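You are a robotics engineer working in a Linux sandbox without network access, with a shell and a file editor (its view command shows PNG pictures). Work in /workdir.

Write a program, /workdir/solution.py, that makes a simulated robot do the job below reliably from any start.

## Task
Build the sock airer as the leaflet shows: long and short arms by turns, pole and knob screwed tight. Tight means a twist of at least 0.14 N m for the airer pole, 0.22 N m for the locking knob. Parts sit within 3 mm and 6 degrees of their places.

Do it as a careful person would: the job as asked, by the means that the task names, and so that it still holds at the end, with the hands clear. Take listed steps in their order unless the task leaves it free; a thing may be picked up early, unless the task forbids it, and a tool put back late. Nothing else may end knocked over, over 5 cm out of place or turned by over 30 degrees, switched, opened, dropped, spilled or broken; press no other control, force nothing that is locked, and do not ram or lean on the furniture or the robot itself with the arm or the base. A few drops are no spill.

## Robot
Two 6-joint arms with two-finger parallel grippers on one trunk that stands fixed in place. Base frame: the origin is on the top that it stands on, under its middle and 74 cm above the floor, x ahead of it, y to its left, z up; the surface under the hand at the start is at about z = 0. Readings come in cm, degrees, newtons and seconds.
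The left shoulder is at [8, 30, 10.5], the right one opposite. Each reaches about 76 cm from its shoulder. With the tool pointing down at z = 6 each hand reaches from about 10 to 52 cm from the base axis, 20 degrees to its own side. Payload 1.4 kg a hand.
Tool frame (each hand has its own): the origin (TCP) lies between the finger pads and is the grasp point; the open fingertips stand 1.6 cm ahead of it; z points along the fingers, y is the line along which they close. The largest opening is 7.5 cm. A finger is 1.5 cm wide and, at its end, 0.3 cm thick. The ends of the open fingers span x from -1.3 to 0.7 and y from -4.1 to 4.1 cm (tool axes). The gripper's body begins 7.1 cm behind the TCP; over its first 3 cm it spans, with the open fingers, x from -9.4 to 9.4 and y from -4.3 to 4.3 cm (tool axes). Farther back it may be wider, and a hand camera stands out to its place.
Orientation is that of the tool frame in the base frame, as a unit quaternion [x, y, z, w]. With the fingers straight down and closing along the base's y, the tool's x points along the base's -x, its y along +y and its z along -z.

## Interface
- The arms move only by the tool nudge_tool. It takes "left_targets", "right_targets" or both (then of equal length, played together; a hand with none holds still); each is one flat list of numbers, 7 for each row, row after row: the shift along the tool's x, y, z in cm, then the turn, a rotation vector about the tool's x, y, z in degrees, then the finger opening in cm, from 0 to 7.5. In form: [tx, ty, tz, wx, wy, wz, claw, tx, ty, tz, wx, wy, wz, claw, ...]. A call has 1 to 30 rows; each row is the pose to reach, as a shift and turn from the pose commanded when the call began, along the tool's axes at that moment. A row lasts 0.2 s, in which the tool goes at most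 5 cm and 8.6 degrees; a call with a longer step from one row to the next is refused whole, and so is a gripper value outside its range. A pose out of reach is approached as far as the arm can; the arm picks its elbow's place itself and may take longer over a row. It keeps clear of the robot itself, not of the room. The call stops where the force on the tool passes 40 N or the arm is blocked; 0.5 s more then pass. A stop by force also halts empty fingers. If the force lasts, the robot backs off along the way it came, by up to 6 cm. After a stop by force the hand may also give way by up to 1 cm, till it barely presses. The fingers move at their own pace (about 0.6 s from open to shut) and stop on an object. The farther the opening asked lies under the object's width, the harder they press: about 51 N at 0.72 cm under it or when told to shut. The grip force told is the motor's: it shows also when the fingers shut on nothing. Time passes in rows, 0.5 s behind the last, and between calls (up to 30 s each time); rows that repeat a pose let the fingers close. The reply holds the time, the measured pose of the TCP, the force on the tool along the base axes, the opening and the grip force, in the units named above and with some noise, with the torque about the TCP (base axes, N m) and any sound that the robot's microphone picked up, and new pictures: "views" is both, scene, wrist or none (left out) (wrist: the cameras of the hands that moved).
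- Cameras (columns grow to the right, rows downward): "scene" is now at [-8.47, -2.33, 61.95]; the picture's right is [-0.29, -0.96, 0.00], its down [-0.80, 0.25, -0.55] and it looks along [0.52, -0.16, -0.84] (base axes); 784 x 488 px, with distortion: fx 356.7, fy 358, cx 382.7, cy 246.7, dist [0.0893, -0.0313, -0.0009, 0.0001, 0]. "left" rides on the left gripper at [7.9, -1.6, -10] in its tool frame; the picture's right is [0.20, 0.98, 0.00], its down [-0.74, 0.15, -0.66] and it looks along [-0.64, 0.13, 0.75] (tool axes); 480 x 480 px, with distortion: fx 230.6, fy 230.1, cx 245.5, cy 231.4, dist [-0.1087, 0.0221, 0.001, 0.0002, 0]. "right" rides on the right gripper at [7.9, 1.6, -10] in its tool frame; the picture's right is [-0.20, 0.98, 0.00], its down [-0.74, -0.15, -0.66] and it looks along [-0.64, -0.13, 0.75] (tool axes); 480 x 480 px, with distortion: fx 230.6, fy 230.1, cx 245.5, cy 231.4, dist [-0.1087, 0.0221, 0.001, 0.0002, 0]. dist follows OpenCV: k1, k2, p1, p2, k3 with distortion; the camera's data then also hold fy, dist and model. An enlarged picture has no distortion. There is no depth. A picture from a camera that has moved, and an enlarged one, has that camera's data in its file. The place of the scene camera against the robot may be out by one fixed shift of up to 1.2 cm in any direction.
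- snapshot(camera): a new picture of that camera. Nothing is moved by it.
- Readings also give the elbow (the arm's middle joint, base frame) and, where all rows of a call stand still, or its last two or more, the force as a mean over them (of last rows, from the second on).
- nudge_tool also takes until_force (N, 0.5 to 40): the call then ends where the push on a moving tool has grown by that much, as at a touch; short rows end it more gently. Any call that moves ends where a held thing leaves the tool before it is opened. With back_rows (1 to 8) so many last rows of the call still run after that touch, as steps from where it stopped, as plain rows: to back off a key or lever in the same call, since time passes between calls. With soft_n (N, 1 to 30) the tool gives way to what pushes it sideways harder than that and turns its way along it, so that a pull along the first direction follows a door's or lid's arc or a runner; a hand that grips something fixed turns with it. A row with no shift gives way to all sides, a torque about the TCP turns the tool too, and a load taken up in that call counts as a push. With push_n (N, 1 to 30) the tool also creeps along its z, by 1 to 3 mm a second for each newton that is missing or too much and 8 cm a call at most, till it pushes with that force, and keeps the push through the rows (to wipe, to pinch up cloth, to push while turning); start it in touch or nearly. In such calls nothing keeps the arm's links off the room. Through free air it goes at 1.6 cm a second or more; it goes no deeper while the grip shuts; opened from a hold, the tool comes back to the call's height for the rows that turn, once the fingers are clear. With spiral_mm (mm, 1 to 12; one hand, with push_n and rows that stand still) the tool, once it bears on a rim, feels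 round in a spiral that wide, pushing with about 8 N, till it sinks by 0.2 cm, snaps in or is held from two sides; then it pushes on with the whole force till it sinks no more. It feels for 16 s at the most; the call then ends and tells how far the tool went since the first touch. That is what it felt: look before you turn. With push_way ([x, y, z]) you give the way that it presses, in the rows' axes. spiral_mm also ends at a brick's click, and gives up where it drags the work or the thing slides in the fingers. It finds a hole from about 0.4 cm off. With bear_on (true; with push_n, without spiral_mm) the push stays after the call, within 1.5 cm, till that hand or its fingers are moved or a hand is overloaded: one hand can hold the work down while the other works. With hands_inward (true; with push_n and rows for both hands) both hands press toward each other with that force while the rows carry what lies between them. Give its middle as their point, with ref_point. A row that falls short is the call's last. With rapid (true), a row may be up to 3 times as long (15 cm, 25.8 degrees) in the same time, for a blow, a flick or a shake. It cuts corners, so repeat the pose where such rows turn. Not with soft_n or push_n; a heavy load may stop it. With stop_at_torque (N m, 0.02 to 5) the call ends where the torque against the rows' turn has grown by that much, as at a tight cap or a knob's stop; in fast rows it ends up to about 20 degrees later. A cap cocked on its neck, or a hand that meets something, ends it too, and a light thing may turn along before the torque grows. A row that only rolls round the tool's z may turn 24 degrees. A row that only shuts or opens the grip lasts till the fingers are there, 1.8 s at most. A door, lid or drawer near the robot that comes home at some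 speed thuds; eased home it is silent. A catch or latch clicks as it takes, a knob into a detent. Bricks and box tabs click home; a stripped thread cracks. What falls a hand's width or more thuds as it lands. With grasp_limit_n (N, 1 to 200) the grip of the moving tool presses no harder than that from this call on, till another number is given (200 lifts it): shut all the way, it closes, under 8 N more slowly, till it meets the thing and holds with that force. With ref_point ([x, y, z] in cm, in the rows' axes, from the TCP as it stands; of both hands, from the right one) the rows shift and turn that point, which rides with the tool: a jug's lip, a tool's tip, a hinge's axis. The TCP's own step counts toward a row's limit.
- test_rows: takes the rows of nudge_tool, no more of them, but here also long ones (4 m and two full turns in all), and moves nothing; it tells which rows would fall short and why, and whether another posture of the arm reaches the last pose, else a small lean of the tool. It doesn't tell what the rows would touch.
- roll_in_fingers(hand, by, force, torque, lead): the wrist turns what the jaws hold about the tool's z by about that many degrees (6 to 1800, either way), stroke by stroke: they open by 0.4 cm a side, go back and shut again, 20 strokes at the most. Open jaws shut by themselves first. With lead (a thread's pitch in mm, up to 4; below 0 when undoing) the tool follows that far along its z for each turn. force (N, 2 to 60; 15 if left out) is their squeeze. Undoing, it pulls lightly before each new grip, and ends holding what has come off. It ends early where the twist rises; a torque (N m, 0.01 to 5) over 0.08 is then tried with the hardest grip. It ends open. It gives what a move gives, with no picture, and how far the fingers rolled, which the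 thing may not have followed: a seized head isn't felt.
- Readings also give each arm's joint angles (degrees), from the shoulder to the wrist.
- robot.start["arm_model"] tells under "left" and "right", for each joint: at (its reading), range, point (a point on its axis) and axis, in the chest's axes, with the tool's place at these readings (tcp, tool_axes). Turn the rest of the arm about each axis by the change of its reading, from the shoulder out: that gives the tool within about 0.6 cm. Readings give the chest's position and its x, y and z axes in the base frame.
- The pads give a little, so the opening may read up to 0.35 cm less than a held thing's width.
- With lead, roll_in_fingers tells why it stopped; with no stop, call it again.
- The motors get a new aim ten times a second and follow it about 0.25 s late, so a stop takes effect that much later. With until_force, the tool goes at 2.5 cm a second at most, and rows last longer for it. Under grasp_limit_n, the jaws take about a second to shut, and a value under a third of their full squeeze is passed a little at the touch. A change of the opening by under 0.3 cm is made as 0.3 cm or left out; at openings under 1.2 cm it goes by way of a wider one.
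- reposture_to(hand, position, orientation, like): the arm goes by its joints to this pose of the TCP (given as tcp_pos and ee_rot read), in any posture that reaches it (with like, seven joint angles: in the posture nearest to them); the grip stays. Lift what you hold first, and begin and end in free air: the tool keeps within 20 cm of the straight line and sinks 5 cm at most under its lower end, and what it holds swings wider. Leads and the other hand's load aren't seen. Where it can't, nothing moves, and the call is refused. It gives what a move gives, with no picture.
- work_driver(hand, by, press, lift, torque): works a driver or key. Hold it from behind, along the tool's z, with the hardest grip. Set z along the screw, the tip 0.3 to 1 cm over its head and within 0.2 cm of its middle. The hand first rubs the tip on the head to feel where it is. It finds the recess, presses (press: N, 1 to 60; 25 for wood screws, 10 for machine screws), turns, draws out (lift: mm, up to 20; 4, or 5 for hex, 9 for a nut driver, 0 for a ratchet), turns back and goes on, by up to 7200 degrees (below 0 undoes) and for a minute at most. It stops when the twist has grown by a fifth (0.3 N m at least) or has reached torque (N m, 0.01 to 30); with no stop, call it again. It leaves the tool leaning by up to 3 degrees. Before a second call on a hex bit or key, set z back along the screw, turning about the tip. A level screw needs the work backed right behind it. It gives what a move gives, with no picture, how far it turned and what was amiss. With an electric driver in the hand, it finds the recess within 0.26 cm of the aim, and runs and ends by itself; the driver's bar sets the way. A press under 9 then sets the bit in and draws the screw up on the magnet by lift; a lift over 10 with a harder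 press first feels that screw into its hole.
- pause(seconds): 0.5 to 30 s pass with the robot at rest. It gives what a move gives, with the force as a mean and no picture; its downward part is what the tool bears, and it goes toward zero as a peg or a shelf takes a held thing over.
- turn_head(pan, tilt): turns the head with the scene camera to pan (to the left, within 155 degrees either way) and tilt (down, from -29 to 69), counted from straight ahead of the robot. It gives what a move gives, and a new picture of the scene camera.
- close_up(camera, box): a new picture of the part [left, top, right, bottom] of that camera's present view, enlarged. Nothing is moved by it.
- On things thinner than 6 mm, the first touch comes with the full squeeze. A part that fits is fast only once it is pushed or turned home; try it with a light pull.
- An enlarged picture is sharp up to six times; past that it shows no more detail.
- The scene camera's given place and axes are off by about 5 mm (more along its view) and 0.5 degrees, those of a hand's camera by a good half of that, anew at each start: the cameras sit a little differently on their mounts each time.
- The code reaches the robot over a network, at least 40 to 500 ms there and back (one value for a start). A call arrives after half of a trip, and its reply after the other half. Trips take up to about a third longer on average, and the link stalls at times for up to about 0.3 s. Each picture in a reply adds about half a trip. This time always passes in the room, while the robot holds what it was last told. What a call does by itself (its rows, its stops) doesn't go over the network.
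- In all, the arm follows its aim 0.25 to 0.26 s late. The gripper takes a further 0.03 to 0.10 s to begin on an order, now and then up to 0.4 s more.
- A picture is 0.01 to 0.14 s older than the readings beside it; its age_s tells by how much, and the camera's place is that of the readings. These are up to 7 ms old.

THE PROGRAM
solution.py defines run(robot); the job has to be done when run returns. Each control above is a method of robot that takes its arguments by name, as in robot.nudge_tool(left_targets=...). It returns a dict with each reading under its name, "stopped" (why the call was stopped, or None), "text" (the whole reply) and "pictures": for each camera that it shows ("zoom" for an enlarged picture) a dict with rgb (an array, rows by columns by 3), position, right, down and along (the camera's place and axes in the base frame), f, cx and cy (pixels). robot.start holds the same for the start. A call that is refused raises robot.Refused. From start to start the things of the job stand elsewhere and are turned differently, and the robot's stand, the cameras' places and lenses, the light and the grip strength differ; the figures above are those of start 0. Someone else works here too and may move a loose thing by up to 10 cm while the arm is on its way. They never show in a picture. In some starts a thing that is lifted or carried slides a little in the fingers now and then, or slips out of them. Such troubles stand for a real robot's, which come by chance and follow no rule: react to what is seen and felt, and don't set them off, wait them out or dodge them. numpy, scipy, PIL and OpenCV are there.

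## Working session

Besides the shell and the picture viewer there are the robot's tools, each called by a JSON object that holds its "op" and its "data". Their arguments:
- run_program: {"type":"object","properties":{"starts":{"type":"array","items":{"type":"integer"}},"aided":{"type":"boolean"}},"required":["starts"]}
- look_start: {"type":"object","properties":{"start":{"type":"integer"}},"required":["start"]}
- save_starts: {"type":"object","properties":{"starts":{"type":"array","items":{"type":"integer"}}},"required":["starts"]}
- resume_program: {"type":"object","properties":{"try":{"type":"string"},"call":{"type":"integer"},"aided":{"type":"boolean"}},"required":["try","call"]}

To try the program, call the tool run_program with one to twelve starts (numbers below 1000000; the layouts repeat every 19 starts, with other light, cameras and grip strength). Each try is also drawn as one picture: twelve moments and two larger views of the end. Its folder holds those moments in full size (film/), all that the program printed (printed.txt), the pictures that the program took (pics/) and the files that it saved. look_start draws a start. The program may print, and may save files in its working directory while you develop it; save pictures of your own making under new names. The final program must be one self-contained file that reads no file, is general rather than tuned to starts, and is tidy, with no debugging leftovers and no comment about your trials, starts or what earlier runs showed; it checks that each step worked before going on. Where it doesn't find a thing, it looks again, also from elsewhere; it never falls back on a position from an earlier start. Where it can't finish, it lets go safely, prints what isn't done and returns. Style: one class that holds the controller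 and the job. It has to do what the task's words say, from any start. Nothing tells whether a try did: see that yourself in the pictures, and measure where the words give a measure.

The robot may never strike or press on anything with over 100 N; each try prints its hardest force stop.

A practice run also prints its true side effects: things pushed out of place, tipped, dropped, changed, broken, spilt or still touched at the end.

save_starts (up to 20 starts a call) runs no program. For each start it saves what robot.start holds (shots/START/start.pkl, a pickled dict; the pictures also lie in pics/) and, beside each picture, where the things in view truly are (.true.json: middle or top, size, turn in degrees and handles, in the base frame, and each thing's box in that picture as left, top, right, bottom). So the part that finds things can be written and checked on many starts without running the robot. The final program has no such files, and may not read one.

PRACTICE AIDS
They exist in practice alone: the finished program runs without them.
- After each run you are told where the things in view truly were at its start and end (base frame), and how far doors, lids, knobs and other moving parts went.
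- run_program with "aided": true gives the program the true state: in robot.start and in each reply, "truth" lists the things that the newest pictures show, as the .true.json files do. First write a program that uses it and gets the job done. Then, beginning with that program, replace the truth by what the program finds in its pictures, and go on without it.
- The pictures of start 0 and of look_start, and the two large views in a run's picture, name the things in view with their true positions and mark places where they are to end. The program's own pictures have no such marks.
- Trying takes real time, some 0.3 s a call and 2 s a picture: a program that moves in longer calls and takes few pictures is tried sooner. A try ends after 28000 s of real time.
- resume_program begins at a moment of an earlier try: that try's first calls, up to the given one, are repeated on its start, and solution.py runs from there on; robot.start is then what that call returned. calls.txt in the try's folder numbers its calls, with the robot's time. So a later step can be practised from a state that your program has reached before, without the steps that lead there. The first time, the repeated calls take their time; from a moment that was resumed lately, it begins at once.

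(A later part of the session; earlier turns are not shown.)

```bash
cd /workdir; sed -n 1,520p solution.py
```

```text
"""Builds the sock airer: pole, hub, four long arms, four short arms, cover and knob.

The parts are found by fitting models of their edges to enlarged pictures. One Kalman filter
holds the poses of all parts and the errors of the arms and cameras, so every look also
calibrates the robot. Lengths are in cm; angles are in degrees unless they are rotation vectors.
"""
from contextlib import suppress
from copy import copy
from itertools import islice, product, takewhile
from types import SimpleNamespace

import cv2
import numpy as np
from numpy.linalg import inv, norm
from scipy.spatial import ConvexHull, cKDTree
from scipy.spatial.distance import cdist
from scipy.spatial.transform import Rotation

HANDS = ("left", "right")
OTHER = {"left": "right", "right": "left"}
JOINTS = [0, 1, 3, 4, 5, 6]
AHEAD = [0.0, 25.0, 73.0, 82.0, 90.0, 0.0]
UP = np.array([0.0, 0.0, 1.0])
OPEN = 7.5
CORE = 48

# The bench (x and y) within its walls, and spheres (x, y, z, radius) round the head's post.
BENCH = np.array([[-12.0, -92.0], [70.0, 46.0]])
POST = np.vstack([[0, 0, 0, 6], np.linspace([0, 0, 4, 4], [-16, 0, 56, 4], 12), [-12, 0, 62, 9]])
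# Where the hands wait, and where they go to look for something: position and heading.
PARKS = {"left": ((33, 33, 19), 5), "right": ((-10, -66, 17), -114)}
OUTLOOKS = [("right", (36, -52, 14), 35), ("left", (42, 14, 13), -60),
            ("right", (14, -58, 14), -20), ("left", (22, 10, 13), -50)]
# How many of an arm's spheres, the last ones, stand for its links, and how many of those for its lower end.
LINKS, STUMP = 19, 12

# Heights on the parts, from each part's underside.
FOOT_BOSS, FOOT_TOP = 3.4, 4.56
POLE_SHOULDER, POLE_NECK, POLE_TOP = 13.0, 17.64, 18.84
HUB_SILL, HUB_TOP = 2.15, 3.14
COVER_FLANGE, COVER_TOP = 0.31, 1.22
KNOB_TOP = 3.1
# An arm's origin is the top of its root end; x runs along it.
ARM_BAR, ARM_TAB, ARM_WIDTH = 1.185, 3.08, 0.862
ARM_LENGTH = {"long": 14.185, "short": 10.75}
ARM_ROOT = 1.26
RACK_TOP = 4.2


def handling(point, depth, width, gape, tilts, base, seat, rim, clear, aside, tip=(0, 0, 0)):
    """The pads take a part round point, depth ahead of the TCP, opened to gape and at one of the tilts.
    It sits on its base at the height seat. Its tip meets the rim of its place this far over the seat,
    and is brought there at the height clear, the hand turned by aside from its line of reach."""
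    return SimpleNamespace(**locals())


ARM = handling((4.8, 0, -0.6), 0.6, 0.88, 2.6, (30, 35), "hub", HUB_SILL + ARM_BAR, 2.885, 4.5, 32,
               tip=(0.39, 0, -ARM_TAB))
HANDLING = {
    "pole": handling((0, 0, 12.0), 0.0, 2.5, 6.5, (35,), "foot", FOOT_BOSS, 1.16, 3.5, 50),
    "hub": handling((0, 0, 1.7), 0.7, 5.75, OPEN, (35, 30, 40), "pole", POLE_SHOULDER, 4.64, 7.0, -13),
    "long": ARM,
    "short": ARM,
    "cover": handling((0, 0, 1.38), 0.9, 3.0, 4.5, (35, 30, 40), "pole", 16.45, 1.19, 3.6, -13),
    "knob": handling((0, 0, 2.25), 0.9, 3.35, 6.0, (40, 36), "pole", 17.68, 1.16, 2.4, 40),
}
# Other ways to hold the round parts: height of the pads, depth, width, least and greatest tilt from above.
SPARE_HOLDS = {
    "pole": [(12.0, 0.9, 2.5, 50, 130), (5.0, 0.9, 2.5, 50, 130)],
    "hub": [(1.6, 0.7, 5.75, 0, 180)],
    "cover": [(1.38, 0.9, 3.0, 0, 40), (0.15, 1.0, 5.78, 140, 180)],
    "knob": [(2.25, 0.9, 3.35, 0, 130), (0.65, 1.1, 2.18, 140, 180)],
}
# Pitch in cm, and the twist in N m that counts as tight.
THREADS = {"pole": (0.125, 0.14), "knob": (0.1, 0.22)}
ARMS = [f"{kind} {k}" for kind in ("long", "short") for k in range(1, 5)]
ORDER = ["pole", "hub", *ARMS, "cover", "knob"]


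# ---------------------------------------------------------------- poses

def unit(v):
    return v / norm(v, axis=-1, keepdims=True)


def rot(vector):
    return cv2.Rodrigues(np.asarray(vector, float))[0]


def pose(rotation=None, position=(0, 0, 0)):
    m = np.eye(4)
    if rotation is not None:
        m[:3, :3] = rotation
    m[:3, 3] = position
    return m


def shift(x=0.0, y=0.0, z=0.0):
    return pose(None, (x, y, z))


def turn(axis, degrees):
    return pose(rot(np.eye(3)["xyz".index(axis)] * np.radians(degrees)))


def from_step(step):
    """Pose from a rotation vector and a shift."""
    return pose(rot(step[:3]), step[3:])


def to_step(m):
    return np.r_[Rotation.from_matrix(m[:3, :3]).as_rotvec(), m[:3, 3]]


def apply(m, points):
    return np.asarray(points, float) @ m[:3, :3].T + m[:3, 3]


def adjoint(m):
    r = m[:3, :3]
    return np.block([[r, 0 * r], [np.cross(m[:3, 3], r.T).T, r]])


def heading(m):
    return np.degrees(np.arctan2(m[1, 0], m[0, 0]))


def lean(m):
    return np.degrees(np.arccos(np.clip(m[2, 2], -1, 1)))


def wrap(angle, period=360.0):
    return (angle + period / 2) % period - period / 2


def upright(position, yaw=0.0):
    return shift(*position) @ turn("z", yaw)


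def pointing(position, direction):
    """A frame whose z axis has this direction."""
    return pose(Rotation.align_vectors([direction], [UP])[0].as_matrix(), position)


def tool_pose(position, yaw, tilt):
    """Fingers down, swung forward by tilt toward the heading yaw, closing across it."""
    return upright(position, yaw) @ turn("y", 180 - tilt)


def tool_yaw(m):
    return np.degrees(np.arctan2(-m[0, 1], m[1, 1]))


def arc(start, axis, degrees, rise=0.0):
    """Poses that take start round the z axis of the frame axis."""
    count = int(abs(degrees) // 6) + 1
    return [axis @ upright((0, 0, rise * t), degrees * t) @ inv(axis) @ start
            for t in np.arange(1, count + 1) / count]


def between(a, b, t):
    spin = to_step(inv(a) @ b)[:3]
    return pose(a[:3, :3] @ rot(spin * t), a[:3, 3] + t * (b[:3, 3] - a[:3, 3]))


# How an arm lies in its pocket while nothing holds it down.
SAG = shift(0.06, 0, 0.07) @ turn("y", 2)


# ---------------------------------------------------------------- models of the parts
# A shape has edge samples (point, tangent, normals of both faces) and convex solids (planes).

def hull(points):
    return np.unique(np.round(ConvexHull(points).equations, 6), axis=0)


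def box(x, y, z):
    return hull([[a, b, c] for a in x for b in y for c in z])


def circle(count):
    a = np.arange(count) * 2 * np.pi / count
    return np.c_[np.cos(a), np.sin(a)]


def loft(outline, profile):
    """A solid made by scaling an outline along a profile of (scale, z)."""
    v = np.array([[[s * x, s * y, z] for x, y in outline] for s, z in profile])
    after = np.roll(v, -1, 1)
    side = unit(np.cross(after[:-1] - v[:-1], v[1:] - v[:-1]))
    cap = np.zeros_like(v[:1]) + UP
    faces = np.concatenate([-cap, side, cap])
    lines = np.vstack([np.dstack([v, after, faces[:-1], faces[1:]]).reshape(-1, 12),
                       np.dstack([v[:-1], v[1:], side, np.roll(side, 1, 1)]).reshape(-1, 12)])
    counts = np.maximum(1, np.round(norm(lines[:, 3:6] - lines[:, :3], axis=1) / 0.14).astype(int))
    t = np.concatenate([(np.arange(n) + 0.5) / n for n in counts])[:, None]
    lines = np.repeat(lines, counts, 0)
    run = lines[:, 3:6] - lines[:, :3]
    edges = np.hstack([lines[:, :3] + t * run, unit(run), lines[:, 6:]])
    return edges, hull(v[:, ::1 + len(outline) // 24].reshape(-1, 3))


def lathe(*profile):
    return loft(circle(64), profile)


def rounded(radius, z, fillet):
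    return [(radius - fillet * (1 - np.cos(a)), z - fillet * (1 - np.sin(a)))
            for a in np.radians([0, 25, 50, 75])]


def part_of(piece, low=-np.inf, high=np.inf):
    edges, solid = piece
    return edges[(edges[:, 2] > low + 1e-6) & (edges[:, 2] < high - 1e-6)], solid


def bore(radius, z):
    edges = part_of(lathe((radius, z - 0.1), (radius, z)), low=z - 0.01)[0]
    edges[:, 6:9] *= -1
    return edges, None


def make_shape(pieces, colour, fillet=0.0, period=0):
    """period is the turn about z after which the part looks the same (0: round, 360: never).
    cloud holds points near the surface; sketch has CORE points inside and then the outermost ones."""
    edges = np.vstack([e for e, _ in pieces])
    solids = [s for _, s in pieces if s is not None]
    low, high = edges[:, :3].min(0), edges[:, :3].max(0)
    grid = np.stack(np.meshgrid(*map(np.linspace, low + 0.1, high - 0.1, (2 + (high - low) / 0.45).astype(int))), -1)
    rng = np.random.default_rng(0)
    grid = rng.permutation(grid.reshape(-1, 3))
    outermost = edges[np.unique((edges[:, :3] / (high - low) @ rng.normal(size=(3, 70))).argmax(0)), :3]
    depth = np.min([(grid @ planes[:, :3].T + planes[:, 3]).max(1) for planes in solids], 0)
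    return SimpleNamespace(edges=edges, solids=solids, colour=colour, fillet=fillet, period=period,
                           cloud=grid[np.abs(depth + 0.15) < 0.3],
                           sketch=np.vstack([grid[depth <= np.percentile(depth[depth < 0], 70)][:CORE], outermost]),
                           middle=(low + high) / 2, radius=norm(edges[:, :3] - (low + high) / 2, axis=1).max())


def prism(outline, width):
    """An outline in x and z, drawn out along y."""
    edges, planes = loft(outline, [(1, -width / 2), (1, width / 2)])
    stand = turn("x", 90)[:3, :3].T
    return (edges.reshape(-1, 4, 3) @ stand).reshape(-1, 12), np.c_[planes[:, :3] @ stand, planes[:, 3]]


def slab(x, z, width):
    return prism([(x[0], z[0]), (x[1], z[0]), (x[1], z[1]), (x[0], z[1])], width)


def hub_shape():
    half, radius, pocket = 0.497, 2.888, 2.083
    rim = np.sqrt(radius ** 2 - half ** 2)
    tooth = np.array([[half / np.tan(np.pi / 8), half], [rim, half], radius * circle(16)[1],
                      turn("z", 45)[:2, :2] @ [rim, -half]])
    sill = np.array([[pocket, -half], [rim, -half], [rim, half], [pocket, half]])
    pieces = [part_of(lathe((1.219, HUB_SILL), (1.219, HUB_TOP)), low=HUB_SILL), bore(0.629, HUB_TOP)]
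    outline = []
    for k in range(8):
        spin = turn("z", 45 * k)[:2, :2].T
        outline += list(tooth[1:] @ spin)
        pieces.append(part_of(loft(tooth @ spin, [(1, HUB_SILL), (1, HUB_TOP)]), low=HUB_SILL))
        pieces.append((part_of(loft(sill @ spin, [(1, 2), (1, HUB_SILL)]), low=HUB_SILL - 0.01)[0], None))
    pieces.append(part_of(loft(outline, [(1, 0), (1, HUB_SILL)]), high=HUB_SILL))
    return make_shape(pieces, "dark", fillet=0.016, period=45)


def arm_shape(length, colour):
    tab = [(0, 0), (0, 0.15 - ARM_TAB), (0.15, -ARM_TAB), (0.637, -ARM_TAB), (0.787, 0.15 - ARM_TAB)]
    lip = [(length, 0.68), (length - 0.475, 0.68), (length - 0.99, 0)]
    bar = [(0, 0), (0, -ARM_BAR), (length, -ARM_BAR), (length, 0)]
    edges = prism(tab + [(0.787, -ARM_BAR), bar[2]] + lip, ARM_WIDTH)[0]
    solids = [(edges[:0], prism(outline, ARM_WIDTH)[1]) for outline in (tab + [(0.787, 0)], bar, [bar[3]] + lip)]
    return make_shape([(edges, None), *solids], colour, fillet=0.036, period=360)


def make_shapes():
    lobes = circle(48) * (1 - 0.0325 * (1 - np.cos(np.arange(48) * np.pi / 3)))[:, None]
    return {
        "foot": make_shape([
            lathe((8.217, 0), (8.497, 0.28), *rounded(8.497, 1.325, 0.3), (1.59, 2.36)),
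            lathe((1.59, 2.36), *rounded(1.59, FOOT_BOSS, 0.15)),
            lathe((0.392, FOOT_BOSS), (0.392, FOOT_TOP - 0.127), (0.265, FOOT_TOP))], "white"),
        "pole": make_shape([
            lathe((1.254, 0), *rounded(1.254, POLE_SHOULDER, 0.11)),
            lathe((0.6, POLE_SHOULDER), (0.6, POLE_NECK - 0.12), (0.48, POLE_NECK)),
            lathe((0.278, POLE_NECK), (0.278, POLE_TOP - 0.1), (0.18, POLE_TOP))], "white"),
        "cover": make_shape([
            lathe((2.888, 0), (2.888, COVER_FLANGE)),
            lathe((1.494, COVER_FLANGE), (1.494, COVER_TOP)), bore(0.629, COVER_TOP)], "white", fillet=0.018),
        "knob": make_shape([
            lathe((1.088, 0), (1.088, 1.564)),
            loft(lobes, [(1.762, 1.564), *rounded(1.762, 2.815, 0.273), (0.8, 3.055), (0.1, KNOB_TOP)])],
            "blue", period=45),
        "hub": hub_shape(),
        "long": arm_shape(ARM_LENGTH["long"], "blue"),
        "short": arm_shape(ARM_LENGTH["short"], "white"),
        "rack": make_shape([slab((0.7, 10.4), (0, 1), 19.2), slab((2.3, 3.0), (1, 3.1), 17.2),
                            slab((8.8, 9.5), (1, 3.1), 17.2)], "wood", period=360),
        "board": make_shape([slab((-4, 4), (0, 0.8), 22)], "wood", period=360),
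        "leaflet": make_shape([prism([(0, 0.3), (0.5, 0), (15.6, 26.2), (15.1, 26.5)], 42),
                               (np.zeros((0, 12)), slab((0.5, 19.3), (0, 0.3), 42)[1])], "paper", period=360),
    }


def gripper_solids(opening):
    """The fingers and the gripper's body in the tool frame, a little oversize."""
    finger = np.array([[0.9, -0.05, 1.8], [-1.0, -0.05, 1.8], [0.9, 0.35, 1.8], [-1.0, 0.35, 1.8],
                       [0.5, 2.7, -4.6], [0.9, -0.05, -6.6], [0.9, 2.7, -6.6], [-6.5, -0.05, -6.6],
                       [-4.5, 2.7, -6.6]]) + [0, opening / 2, 0]
    return [hull(finger), hull(finger * [1, -1, 1]), box((-9, 0.9), (-5, 5), (-16, -5.9))]


def gripper_spheres(opening, camera):
    """Spheres round the fingers (the first 20), the gripper's body and its camera, in the tool frame."""
    finger = np.array([[0.4, 0.15, 1.3, 0.3], [-0.5, 0.15, 1.3, 0.3], [0.2, 0.3, 0.2, 0.5], [-1.0, 0.3, 0.1, 0.5],
                       [0, 0.6, -1.3, 0.8], [-1.7, 0.6, -1.4, 0.8], [-0.4, 1.0, -3.2, 1.2], [-2.7, 1.0, -3.4, 1.2],
                       [-0.7, 1.2, -5.2, 1.5], [-3.8, 1.2, -5.4, 1.5]]) + [0, opening / 2, 0, 0]
    body = [[x, y, -8.3, 2.0] for x in (-7.3, -4.3, -1.0) for y in (-3.2, 0, 3.2)]
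    stalk = np.linspace([*camera + [0.3, 0, -0.5], 1.9], [1.0, 0, -12.5, 1.3], 4)
    return np.vstack([finger, finger * [1, -1, 1, 1], body, stalk, [-4.4, 0, -12.3, 3.2], [-4.4, 0, -16.6, 3.3]])


def placed(m, spheres):
    return np.c_[apply(m, spheres[:, :3]), spheres[:, 3]]


def clearance(some, others):
    """The gap from each of some spheres to the nearest of the others."""
    return (cdist(some[:, :3], others[:, :3]) - others[:, 3]).min(1) - some[:, 3]


def make_holds(kind):
    """All ways to hold a part, each with the tool's pose on it. From a proper one it can be fitted."""
    how, holds = HANDLING[kind], []

    def add(pads, depth, width, gape, cost, proper=False):
        holds.append(SimpleNamespace(pose=pads @ shift(z=-depth), depth=depth, width=width, gape=gape,
                                     cost=cost, proper=proper))

    for rank, tilt in enumerate(how.tilts):
        for yaw in range(0, 360, 360 if kind in ARM_LENGTH else 45 if kind == "hub" else 15):
            add(tool_pose(how.point, yaw, tilt), how.depth, how.width, how.gape, rank / 10, proper=True)
    for height, depth, width, least, most in SPARE_HOLDS.get(kind, ()):
        for tilt, yaw in product({*range(least, most + 1, 10)}, range(0, 360, 15)):
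            for sign in (1, -1) if tilt % 180 else (1,):
                add(tool_pose((0, 0, height), yaw, sign * tilt), depth, width, min(width + 1.7, OPEN),
                    0.2 * (sign < 0))
    if kind in ARM_LENGTH:
        stations = [x for x in (2.0, 4.4, 6.5, 8.2, 9.0, 12.0) if x < ARM_LENGTH[kind] - 1.7]
        for x, roll, yaw, tilt in product(stations, range(0, 360, 90), (0, 180), (-30, -15, 0, 15, 30, 42)):
            width, thickness = (ARM_BAR, ARM_WIDTH) if roll % 180 else (ARM_WIDTH, ARM_BAR)
            add(shift(x, 0, -ARM_BAR / 2) @ turn("x", roll) @ tool_pose((0, 0, 0), yaw, tilt),
                1.72 - thickness / 2 + 0.5 * np.tan(np.radians(abs(tilt))), width, width + 1.8,
                abs(tilt) / 100 + abs(x - 6.5) / 30)
    return holds


def lowest(shape, m):
    return apply(m, shape.edges[::3, :3])[:, 2].min()


def laid(shape, lie):
    """The part in this attitude on the bench, its middle over the origin."""
    return shift(*-apply(lie, shape.middle)[:2], -lowest(shape, lie)) @ lie


def tumbles(kind):
    """The attitudes in which a fallen part comes to rest."""
    if kind in ARM_LENGTH:
        slope = np.degrees(1 / (ARM_LENGTH[kind] - 0.5))
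        return [turn("x", 90), turn("x", -90), turn("y", (ARM_TAB - ARM_BAR) * slope),
                turn("y", -0.68 * slope) @ turn("x", 180)]
    return [turn("y", tilt) for tilt in
            {"pole": (0, 90), "hub": (0, 180, 90), "cover": (0, 180), "knob": (0, 180, 90, 69)}[kind]]


# ---------------------------------------------------------------- pictures

def camera_pose(picture):
    axes = np.c_[picture["right"], picture["down"], picture["along"]]
    return pose(Rotation.from_matrix(axes).as_matrix(), picture["position"])


def project(picture, points):
    """Pixels of points given in the camera's frame."""
    depth = np.maximum(points[..., 2], 0.1)
    x, y = points[..., 0] / depth, points[..., 1] / depth
    if "dist" in picture:
        k1, k2, p1, p2, _ = picture["dist"]
        r2 = np.minimum(x * x + y * y, 3)
        gain = 1 + k1 * r2 + k2 * r2 * r2
        x, y = (x * gain + 2 * p1 * x * y + p2 * (r2 + 2 * x * x),
                y * gain + p1 * (r2 + 2 * y * y) + 2 * p2 * x * y)
    return np.stack([picture["f"] * x + picture["cx"], picture.get("fy", picture["f"]) * y + picture["cy"]], -1)


def hidden(planes, eye, points):
    """Which lines of sight pass through a convex solid."""
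    rays = points - eye
    slope = rays @ planes[:, :3].T
    cross = -(planes[:, :3] @ eye + planes[:, 3]) / np.where(np.abs(slope) < 1e-9, 1e-9, slope)
    enter = np.where(slope <= -1e-9, cross, 0).max(1, initial=0)
    leave = np.where(slope > -1e-9, cross, 1).min(1, initial=1)
    return (leave - enter) * norm(rays, axis=1) > 0.12


def contour(shape, seen_from, picture, screens=()):
    """Points and tangents of the edges that show. seen_from: the part in the camera's frame;
    screens: (solids, their frame in the camera's) of whatever may be in front."""
    eye = inv(seen_from)[:3, 3]
    e = shape.edges
    sight = eye - e[:, :3]
    front, back = (sight * e[:, 6:9]).sum(1) > 0, (sight * e[:, 9:]).sum(1) > 0
    sharp = (e[:, 6:9] * e[:, 9:]).sum(1) < 0.75
    keep = np.flatnonzero((front != back) | (sharp & front))
    local = apply(seen_from, e[keep, :3])
    pixels = project(picture, local)
    inside = (local[:, 2] > 1) & (pixels > 4).all(1) & (pixels < np.array(picture["rgb"].shape[1::-1]) - 5).all(1)
    keep, pixels = keep[inside], pixels[inside]
    for solids, frame in [(shape.solids, seen_from), *screens]:
        back_to = inv(frame)
        points = apply(back_to @ seen_from, e[keep, :3])
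        for planes in solids:
            shown = ~hidden(planes, back_to[:3, 3], points)
            keep, pixels, points = keep[shown], pixels[shown], points[shown]
    keep = keep[np.unique(np.round(pixels / 3) @ [1, 4096], return_index=True)[1]]
    e, sight = e[keep], sight[keep]
    bisector = e[:, 6:9] + e[:, 9:]
    graze = unit(np.cross(e[:, 3:6], sight))
    graze *= np.sign((graze * bisector).sum(1, keepdims=True))
    outward = np.where((front != back)[keep, None], graze, unit(bisector))
    inset = outward - 2 * bisector / np.maximum((bisector ** 2).sum(1, keepdims=True), 2)
    return e[:, :3] + shape.fillet * sharp[keep, None] * inset, e[:, 3:6]


def outline_pixels(points, tangents, seen_from, picture):
    """Pixels of edge points, their normals, and how they move along those with the part's pose."""
    local = apply(seen_from, points)
    pixels = project(picture, local)
    slopes = np.stack([project(picture, local + 1e-3 * a) - pixels for a in seen_from[:3, :3].T], 2) / 1e-3
    along = unit(np.einsum("nij,nj->ni", slopes, tangents) + 1e-9)
    normals = np.c_[-along[:, 1], along[:, 0]]
    pull = np.einsum("ni,nij->nj", normals, slopes)
    return pixels, normals, np.c_[np.cross(points, pull), pull]


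def rarity(normals):
    """Weights for edge points that make the few across a slender part count as much as the many along it."""
    weights = (normals @ inv(normals.T @ normals + 8 * np.eye(2)) * normals).sum(1)
    return weights / weights.sum()


def find_edges(image, pixels, normals, reach):
    """Offset to the likeliest edge along each normal, and whether there is one."""
    steps = np.arange(-reach - 3, reach + 4)
    aside = np.c_[-normals[:, 1], normals[:, 0]][:, None, None] * np.linspace(-3, 3, 5)[:, None]
    grid = pixels[:, None, None] + normals[:, None, None] * steps[:, None, None] + aside
    grid = grid.astype(np.float32).reshape(len(pixels), -1, 2)
    strip = cv2.remap(image, grid[..., 0], grid[..., 1], cv2.INTER_LINEAR, borderMode=cv2.BORDER_REPLICATE)
    strip = strip.reshape(len(pixels), len(steps), 5, 3).mean(2)
    slope = norm(2 * (strip[:, 3:-1] - strip[:, 1:-3]) + strip[:, 4:] - strip[:, :-4], axis=2) / 8
    middle, steps = slope[:, 1:-1], steps[3:-3]
    peaks = (middle >= slope[:, :-2]) & (middle > slope[:, 2:]) & (middle > 2)
    merit = peaks * np.sqrt(middle) * np.exp(-0.5 * (steps / (0.6 * reach)) ** 2)
    best, rows = merit.argmax(1), np.arange(len(pixels))
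    before, top, after = (slope[rows, best + k] for k in range(3))
    fine = np.clip(0.5 * (before - after) / np.minimum(before - 2 * top + after, -1e-6), -0.5, 0.5)
    return steps[best] + fine, merit[rows, best] > 0


def edge_distances(rgb):
    """For each of 12 directions, every pixel's distance to an edge that runs that way."""
    smooth = cv2.GaussianBlur(rgb, (0, 0), 1.2)
    dx, dy = cv2.Sobel(smooth, cv2.CV_16S, 1, 0), cv2.Sobel(smooth, cv2.CV_16S, 0, 1)
    edges = cv2.Canny(dx, dy, 14, 28, L2gradient=True) > 0
    channel = np.hypot(dx, dy).argmax(2)[..., None]
    angle = np.arctan2(np.take_along_axis(dy, channel, 2), np.take_along_axis(dx, channel, 2))[..., 0]
    return np.stack([cv2.distanceTransform(
        np.uint8(~(edges & (np.abs(np.sin(angle - k * np.pi / 12)) < 0.26))), cv2.DIST_L2, 3) for k in range(12)])


def search_pose(points, tangents, seen_from, spread, picture):
    """Annealed random search for the step (in the part's frame, within the covariance spread)
    that lays the edges onto the picture's. Gives that step and its merit."""
    if "distances" not in picture:
        picture["distances"] = edge_distances(picture["rgb"])
    distances, rng = picture["distances"], np.random.default_rng(0)
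    normals = outline_pixels(points, tangents, seen_from, picture)[1]
    chosen = np.searchsorted(np.cumsum(rarity(normals)), (np.arange(150) + 0.5) / 150)
    points, normals = points[chosen], normals[chosen]
    direction = np.round(np.arctan2(normals[:, 1], normals[:, 0]) / (np.pi / 12)).astype(int) % 12
    root = np.linalg.cholesky(spread + 1e-9 * np.eye(6))
    size = np.array(distances.shape[:0:-1])

    def pixels(trials):
        steps = trials @ root.T
        moved = points @ Rotation.from_rotvec(steps[:, :3]).as_matrix().transpose(0, 2, 1) + steps[:, None, 3:]
        return project(picture, apply(seen_from, moved))

    sway = (pixels(0.01 * np.eye(6)) - pixels(np.zeros((1, 6)))).reshape(6, -1) / 0.01
    sway = sway @ sway.T / len(points)
    blur = max(np.sqrt(np.trace(sway)) / 5, 2)
    trials = 1.3 * rng.normal(size=(1500, 6))
    while True:
        at = np.round(pixels(trials)).astype(int)
        clipped = np.clip(at, 0, size - 1)
        gap = distances[direction, clipped[..., 1], clipped[..., 0]]
        merit = ((at == clipped).all(2) / (1 + (gap / blur) ** 2)).mean(1) - 0.003 * (trials ** 2).sum(1)
        best = trials[np.argsort(-merit)[:60]]
        if blur < 1.6:
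            return root @ best[0], merit.max()
        blur *= 0.84
        jitter = np.linalg.cholesky(inv(6 * np.eye(6) + sway / (0.6 * blur) ** 2))
        trials = np.vstack([best, np.repeat(best, 12, 0) + rng.normal(size=(720, 6)) @ jitter.T])


def colour_maps(rgb):
    """How much each pixel looks like wood and like each colour of the things."""
    def ramp(values, low, high):
```

{"op": "run_program", "data": {"starts": [138,137,146]}}

```text
start 138: the program ran to its end; ended at 997 s after 651 calls; force stops 0; side effects: none; picture: runs/024_start138/film.png
truly, at the start (base frame, cm): airer hub middle [33.7, -6.6, 1.6], turned -26.0 degrees; long airer arm middle [24.4, 12.6, 3.0], turned 0.0 degrees; long airer arm middle [24.4, 8.2, 3.0], turned 0.0 degrees; long airer arm middle [24.4, 3.8, 3.0], turned 0.0 degrees; long airer arm middle [24.4, -0.6, 3.0], turned 0.0 degrees; short airer arm middle [22.6, -45.4, 3.0], turned 0.0 degrees; short airer arm middle [22.6, -49.8, 3.0], turned 0.0 degrees; short airer arm middle [22.6, -54.2, 3.0], turned 0.0 degrees; short airer arm middle [22.6, -58.6, 3.0], turned 0.0 degrees; hub cover middle [8.7, -10.7, 0.7], turned -91.0 degrees; airer pole middle [42.5, -60.5, 10.4], turned -90.0 degrees; locking knob middle [33.1, -43.2, 1.6], turned 92.0 degrees; leaflet middle [53.4, -18.0, 13.3], turned -92.0 degrees; airer foot middle [28.0, -23.0, 2.3], turned -90.0 degrees
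truly, at the end (base frame, cm): airer hub middle [27.8, -23.0, 18.0], turned 60.0 degrees; long airer arm middle [32.2, -15.8, 18.6], turned 59.0 degrees; long airer arm middle [35.0, -27.4, 18.6], turned -32.0 degrees; long airer arm middle [23.5, -30.1, 18.6], turned -122.0 degrees; long airer arm middle [20.7, -18.7, 18.6], turned 149.0 degrees; short airer arm middle [26.3, -16.5, 18.6], turned 103.0 degrees; short airer arm middle [21.4, -24.6, 18.6], turned -166.0 degrees; short airer arm middle [29.4, -29.4, 18.6], turned -77.0 degrees; short airer arm middle [34.3, -21.4, 18.6], turned 14.0 degrees; hub cover middle [27.9, -23.0, 20.4], turned -154.0 degrees; airer pole middle [27.9, -23.0, 12.8], turned 18.0 degrees; locking knob middle [27.9, -23.0, 22.6], turned 88.0 degrees
The pole took a twist of 0.31 N m.
The pole is fitted.
Setback: the right arm was stopped in row 6 (right hand): the held thing left the tool; the commanded pose is now the measured one.
The hub is fitted.
The long 4 is fitted.
The long 3 is fitted.
The long 1 is fitted.
The long 2 is fitted.
The short 1 is fitted.
The short 2 is fitted.
The short 3 is fitted.
The short 4 is fitted.
The cover is fitted.
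The knob took a twist of 0.42 N m.
The knob is fitted.
The airer is built.

start 137: the program ran to its end; ended at 1006 s after 687 calls; force stops 1, the hardest at 40 N; side effects: none; picture: runs/024_start137/film.png
truly, at the start (base frame, cm): airer hub middle [43.2, 9.7, 1.6], turned 16.0 degrees; long airer arm middle [29.4, 17.6, 3.0], turned 0.0 degrees; long airer arm middle [29.4, 13.2, 3.0], turned 0.0 degrees; long airer arm middle [29.4, 8.8, 3.0], turned 0.0 degrees; long airer arm middle [29.4, 4.4, 3.0], turned 0.0 degrees; short airer arm middle [27.6, -40.4, 3.0], turned 0.0 degrees; short airer arm middle [27.6, -44.8, 3.0], turned 0.0 degrees; short airer arm middle [27.6, -49.2, 3.0], turned 0.0 degrees; short airer arm middle [27.6, -53.6, 3.0], turned 0.0 degrees; hub cover middle [32.6, 26.0, 0.7], turned 126.0 degrees; airer pole middle [47.5, -55.5, 10.4], turned -90.0 degrees; locking knob middle [50.1, -38.3, 2.6], turned 86.0 degrees; airer foot middle [33.0, -18.0, 2.3], turned -90.0 degrees
truly, at the end (base frame, cm): airer hub middle [32.9, -18.0, 18.0], turned 67.0 degrees; long airer arm middle [36.3, -10.3, 18.6], turned 66.0 degrees; long airer arm middle [40.5, -21.4, 18.6], turned -25.0 degrees; long airer arm middle [29.4, -25.6, 18.6], turned -115.0 degrees; long airer arm middle [25.2, -14.6, 18.6], turned 156.0 degrees; short airer arm middle [30.5, -11.8, 18.6], turned 111.0 degrees; short airer arm middle [26.7, -20.4, 18.6], turned -159.0 degrees; short airer arm middle [35.2, -24.2, 18.6], turned -70.0 degrees; short airer arm middle [39.1, -15.6, 18.6], turned 21.0 degrees; hub cover middle [32.9, -18.0, 20.4], turned 5.0 degrees; airer pole middle [32.9, -18.0, 12.8], turned -87.0 degrees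; locking knob middle [32.9, -18.0, 22.6], turned 95.0 degrees
The pole took a twist of 0.32 N m.
The pole is fitted.
The hub isn't where it was seen.
The hub is fitted.
The long 4 is fitted.
The long 3 is fitted.
The long 2 is fitted.
The long 1 is fitted.
The short 1 is fitted.
The short 2 is fitted.
The short 3 is fitted.
The short 4 is fitted.
Setback: the left hand missed the cover.
The cover is fitted.
The knob took a twist of 0.44 N m.
The knob is fitted.
The airer is built.

start 146: the program ran to its end; ended at 987 s after 643 calls; force stops 0; side effects: none; picture: runs/024_start146/film.png
truly, at the start (base frame, cm): airer hub middle [23.0, 27.2, 1.6], turned 173.0 degrees; long airer arm middle [29.4, 17.6, 3.0], turned 0.0 degrees; long airer arm middle [29.4, 13.2, 3.0], turned 0.0 degrees; long airer arm middle [29.4, 8.8, 3.0], turned 0.0 degrees; long airer arm middle [29.4, 4.4, 3.0], turned 0.0 degrees; short airer arm middle [27.6, -40.4, 3.0], turned 0.0 degrees; short airer arm middle [27.6, -44.8, 3.0], turned 0.0 degrees; short airer arm middle [27.6, -49.2, 3.0], turned 0.0 degrees; short airer arm middle [27.6, -53.6, 3.0], turned 0.0 degrees; hub cover middle [41.8, -3.2, 0.7], turned -14.0 degrees; airer pole middle [47.5, -55.5, 10.4], turned -90.0 degrees; locking knob middle [34.0, -43.5, 1.5], turned 55.0 degrees; airer foot middle [33.0, -18.0, 2.3], turned -90.0 degrees
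truly, at the end (base frame, cm): airer hub middle [32.7, -18.1, 18.0], turned -158.0 degrees; long airer arm middle [36.2, -10.4, 18.6], turned 66.0 degrees; long airer arm middle [40.4, -21.5, 18.6], turned -25.0 degrees; long airer arm middle [29.3, -25.7, 18.6], turned -114.0 degrees; long airer arm middle [25.1, -14.7, 18.6], turned 156.0 degrees; short airer arm middle [30.4, -11.9, 18.6], turned 111.0 degrees; short airer arm middle [26.5, -20.4, 18.6], turned -159.0 degrees; short airer arm middle [35.1, -24.3, 18.6], turned -70.0 degrees; short airer arm middle [38.9, -15.7, 18.6], turned 20.0 degrees; hub cover middle [32.7, -18.0, 20.4], turned 76.0 degrees; airer pole middle [32.8, -18.1, 12.8], turned 11.0 degrees; locking knob middle [32.8, -18.1, 22.6], turned 25.0 degrees
The pole took a twist of 0.31 N m.
The pole is fitted.
The hub is fitted.
The long 4 is fitted.
The long 2 is fitted.
The long 3 is fitted.
The long 1 is fitted.
The short 1 is fitted.
The short 4 is fitted.
The short 2 is fitted.
The short 3 is fitted.
The cover is fitted.
The knob took a twist of 0.46 N m.
The knob is fitted.
The airer is built.
```

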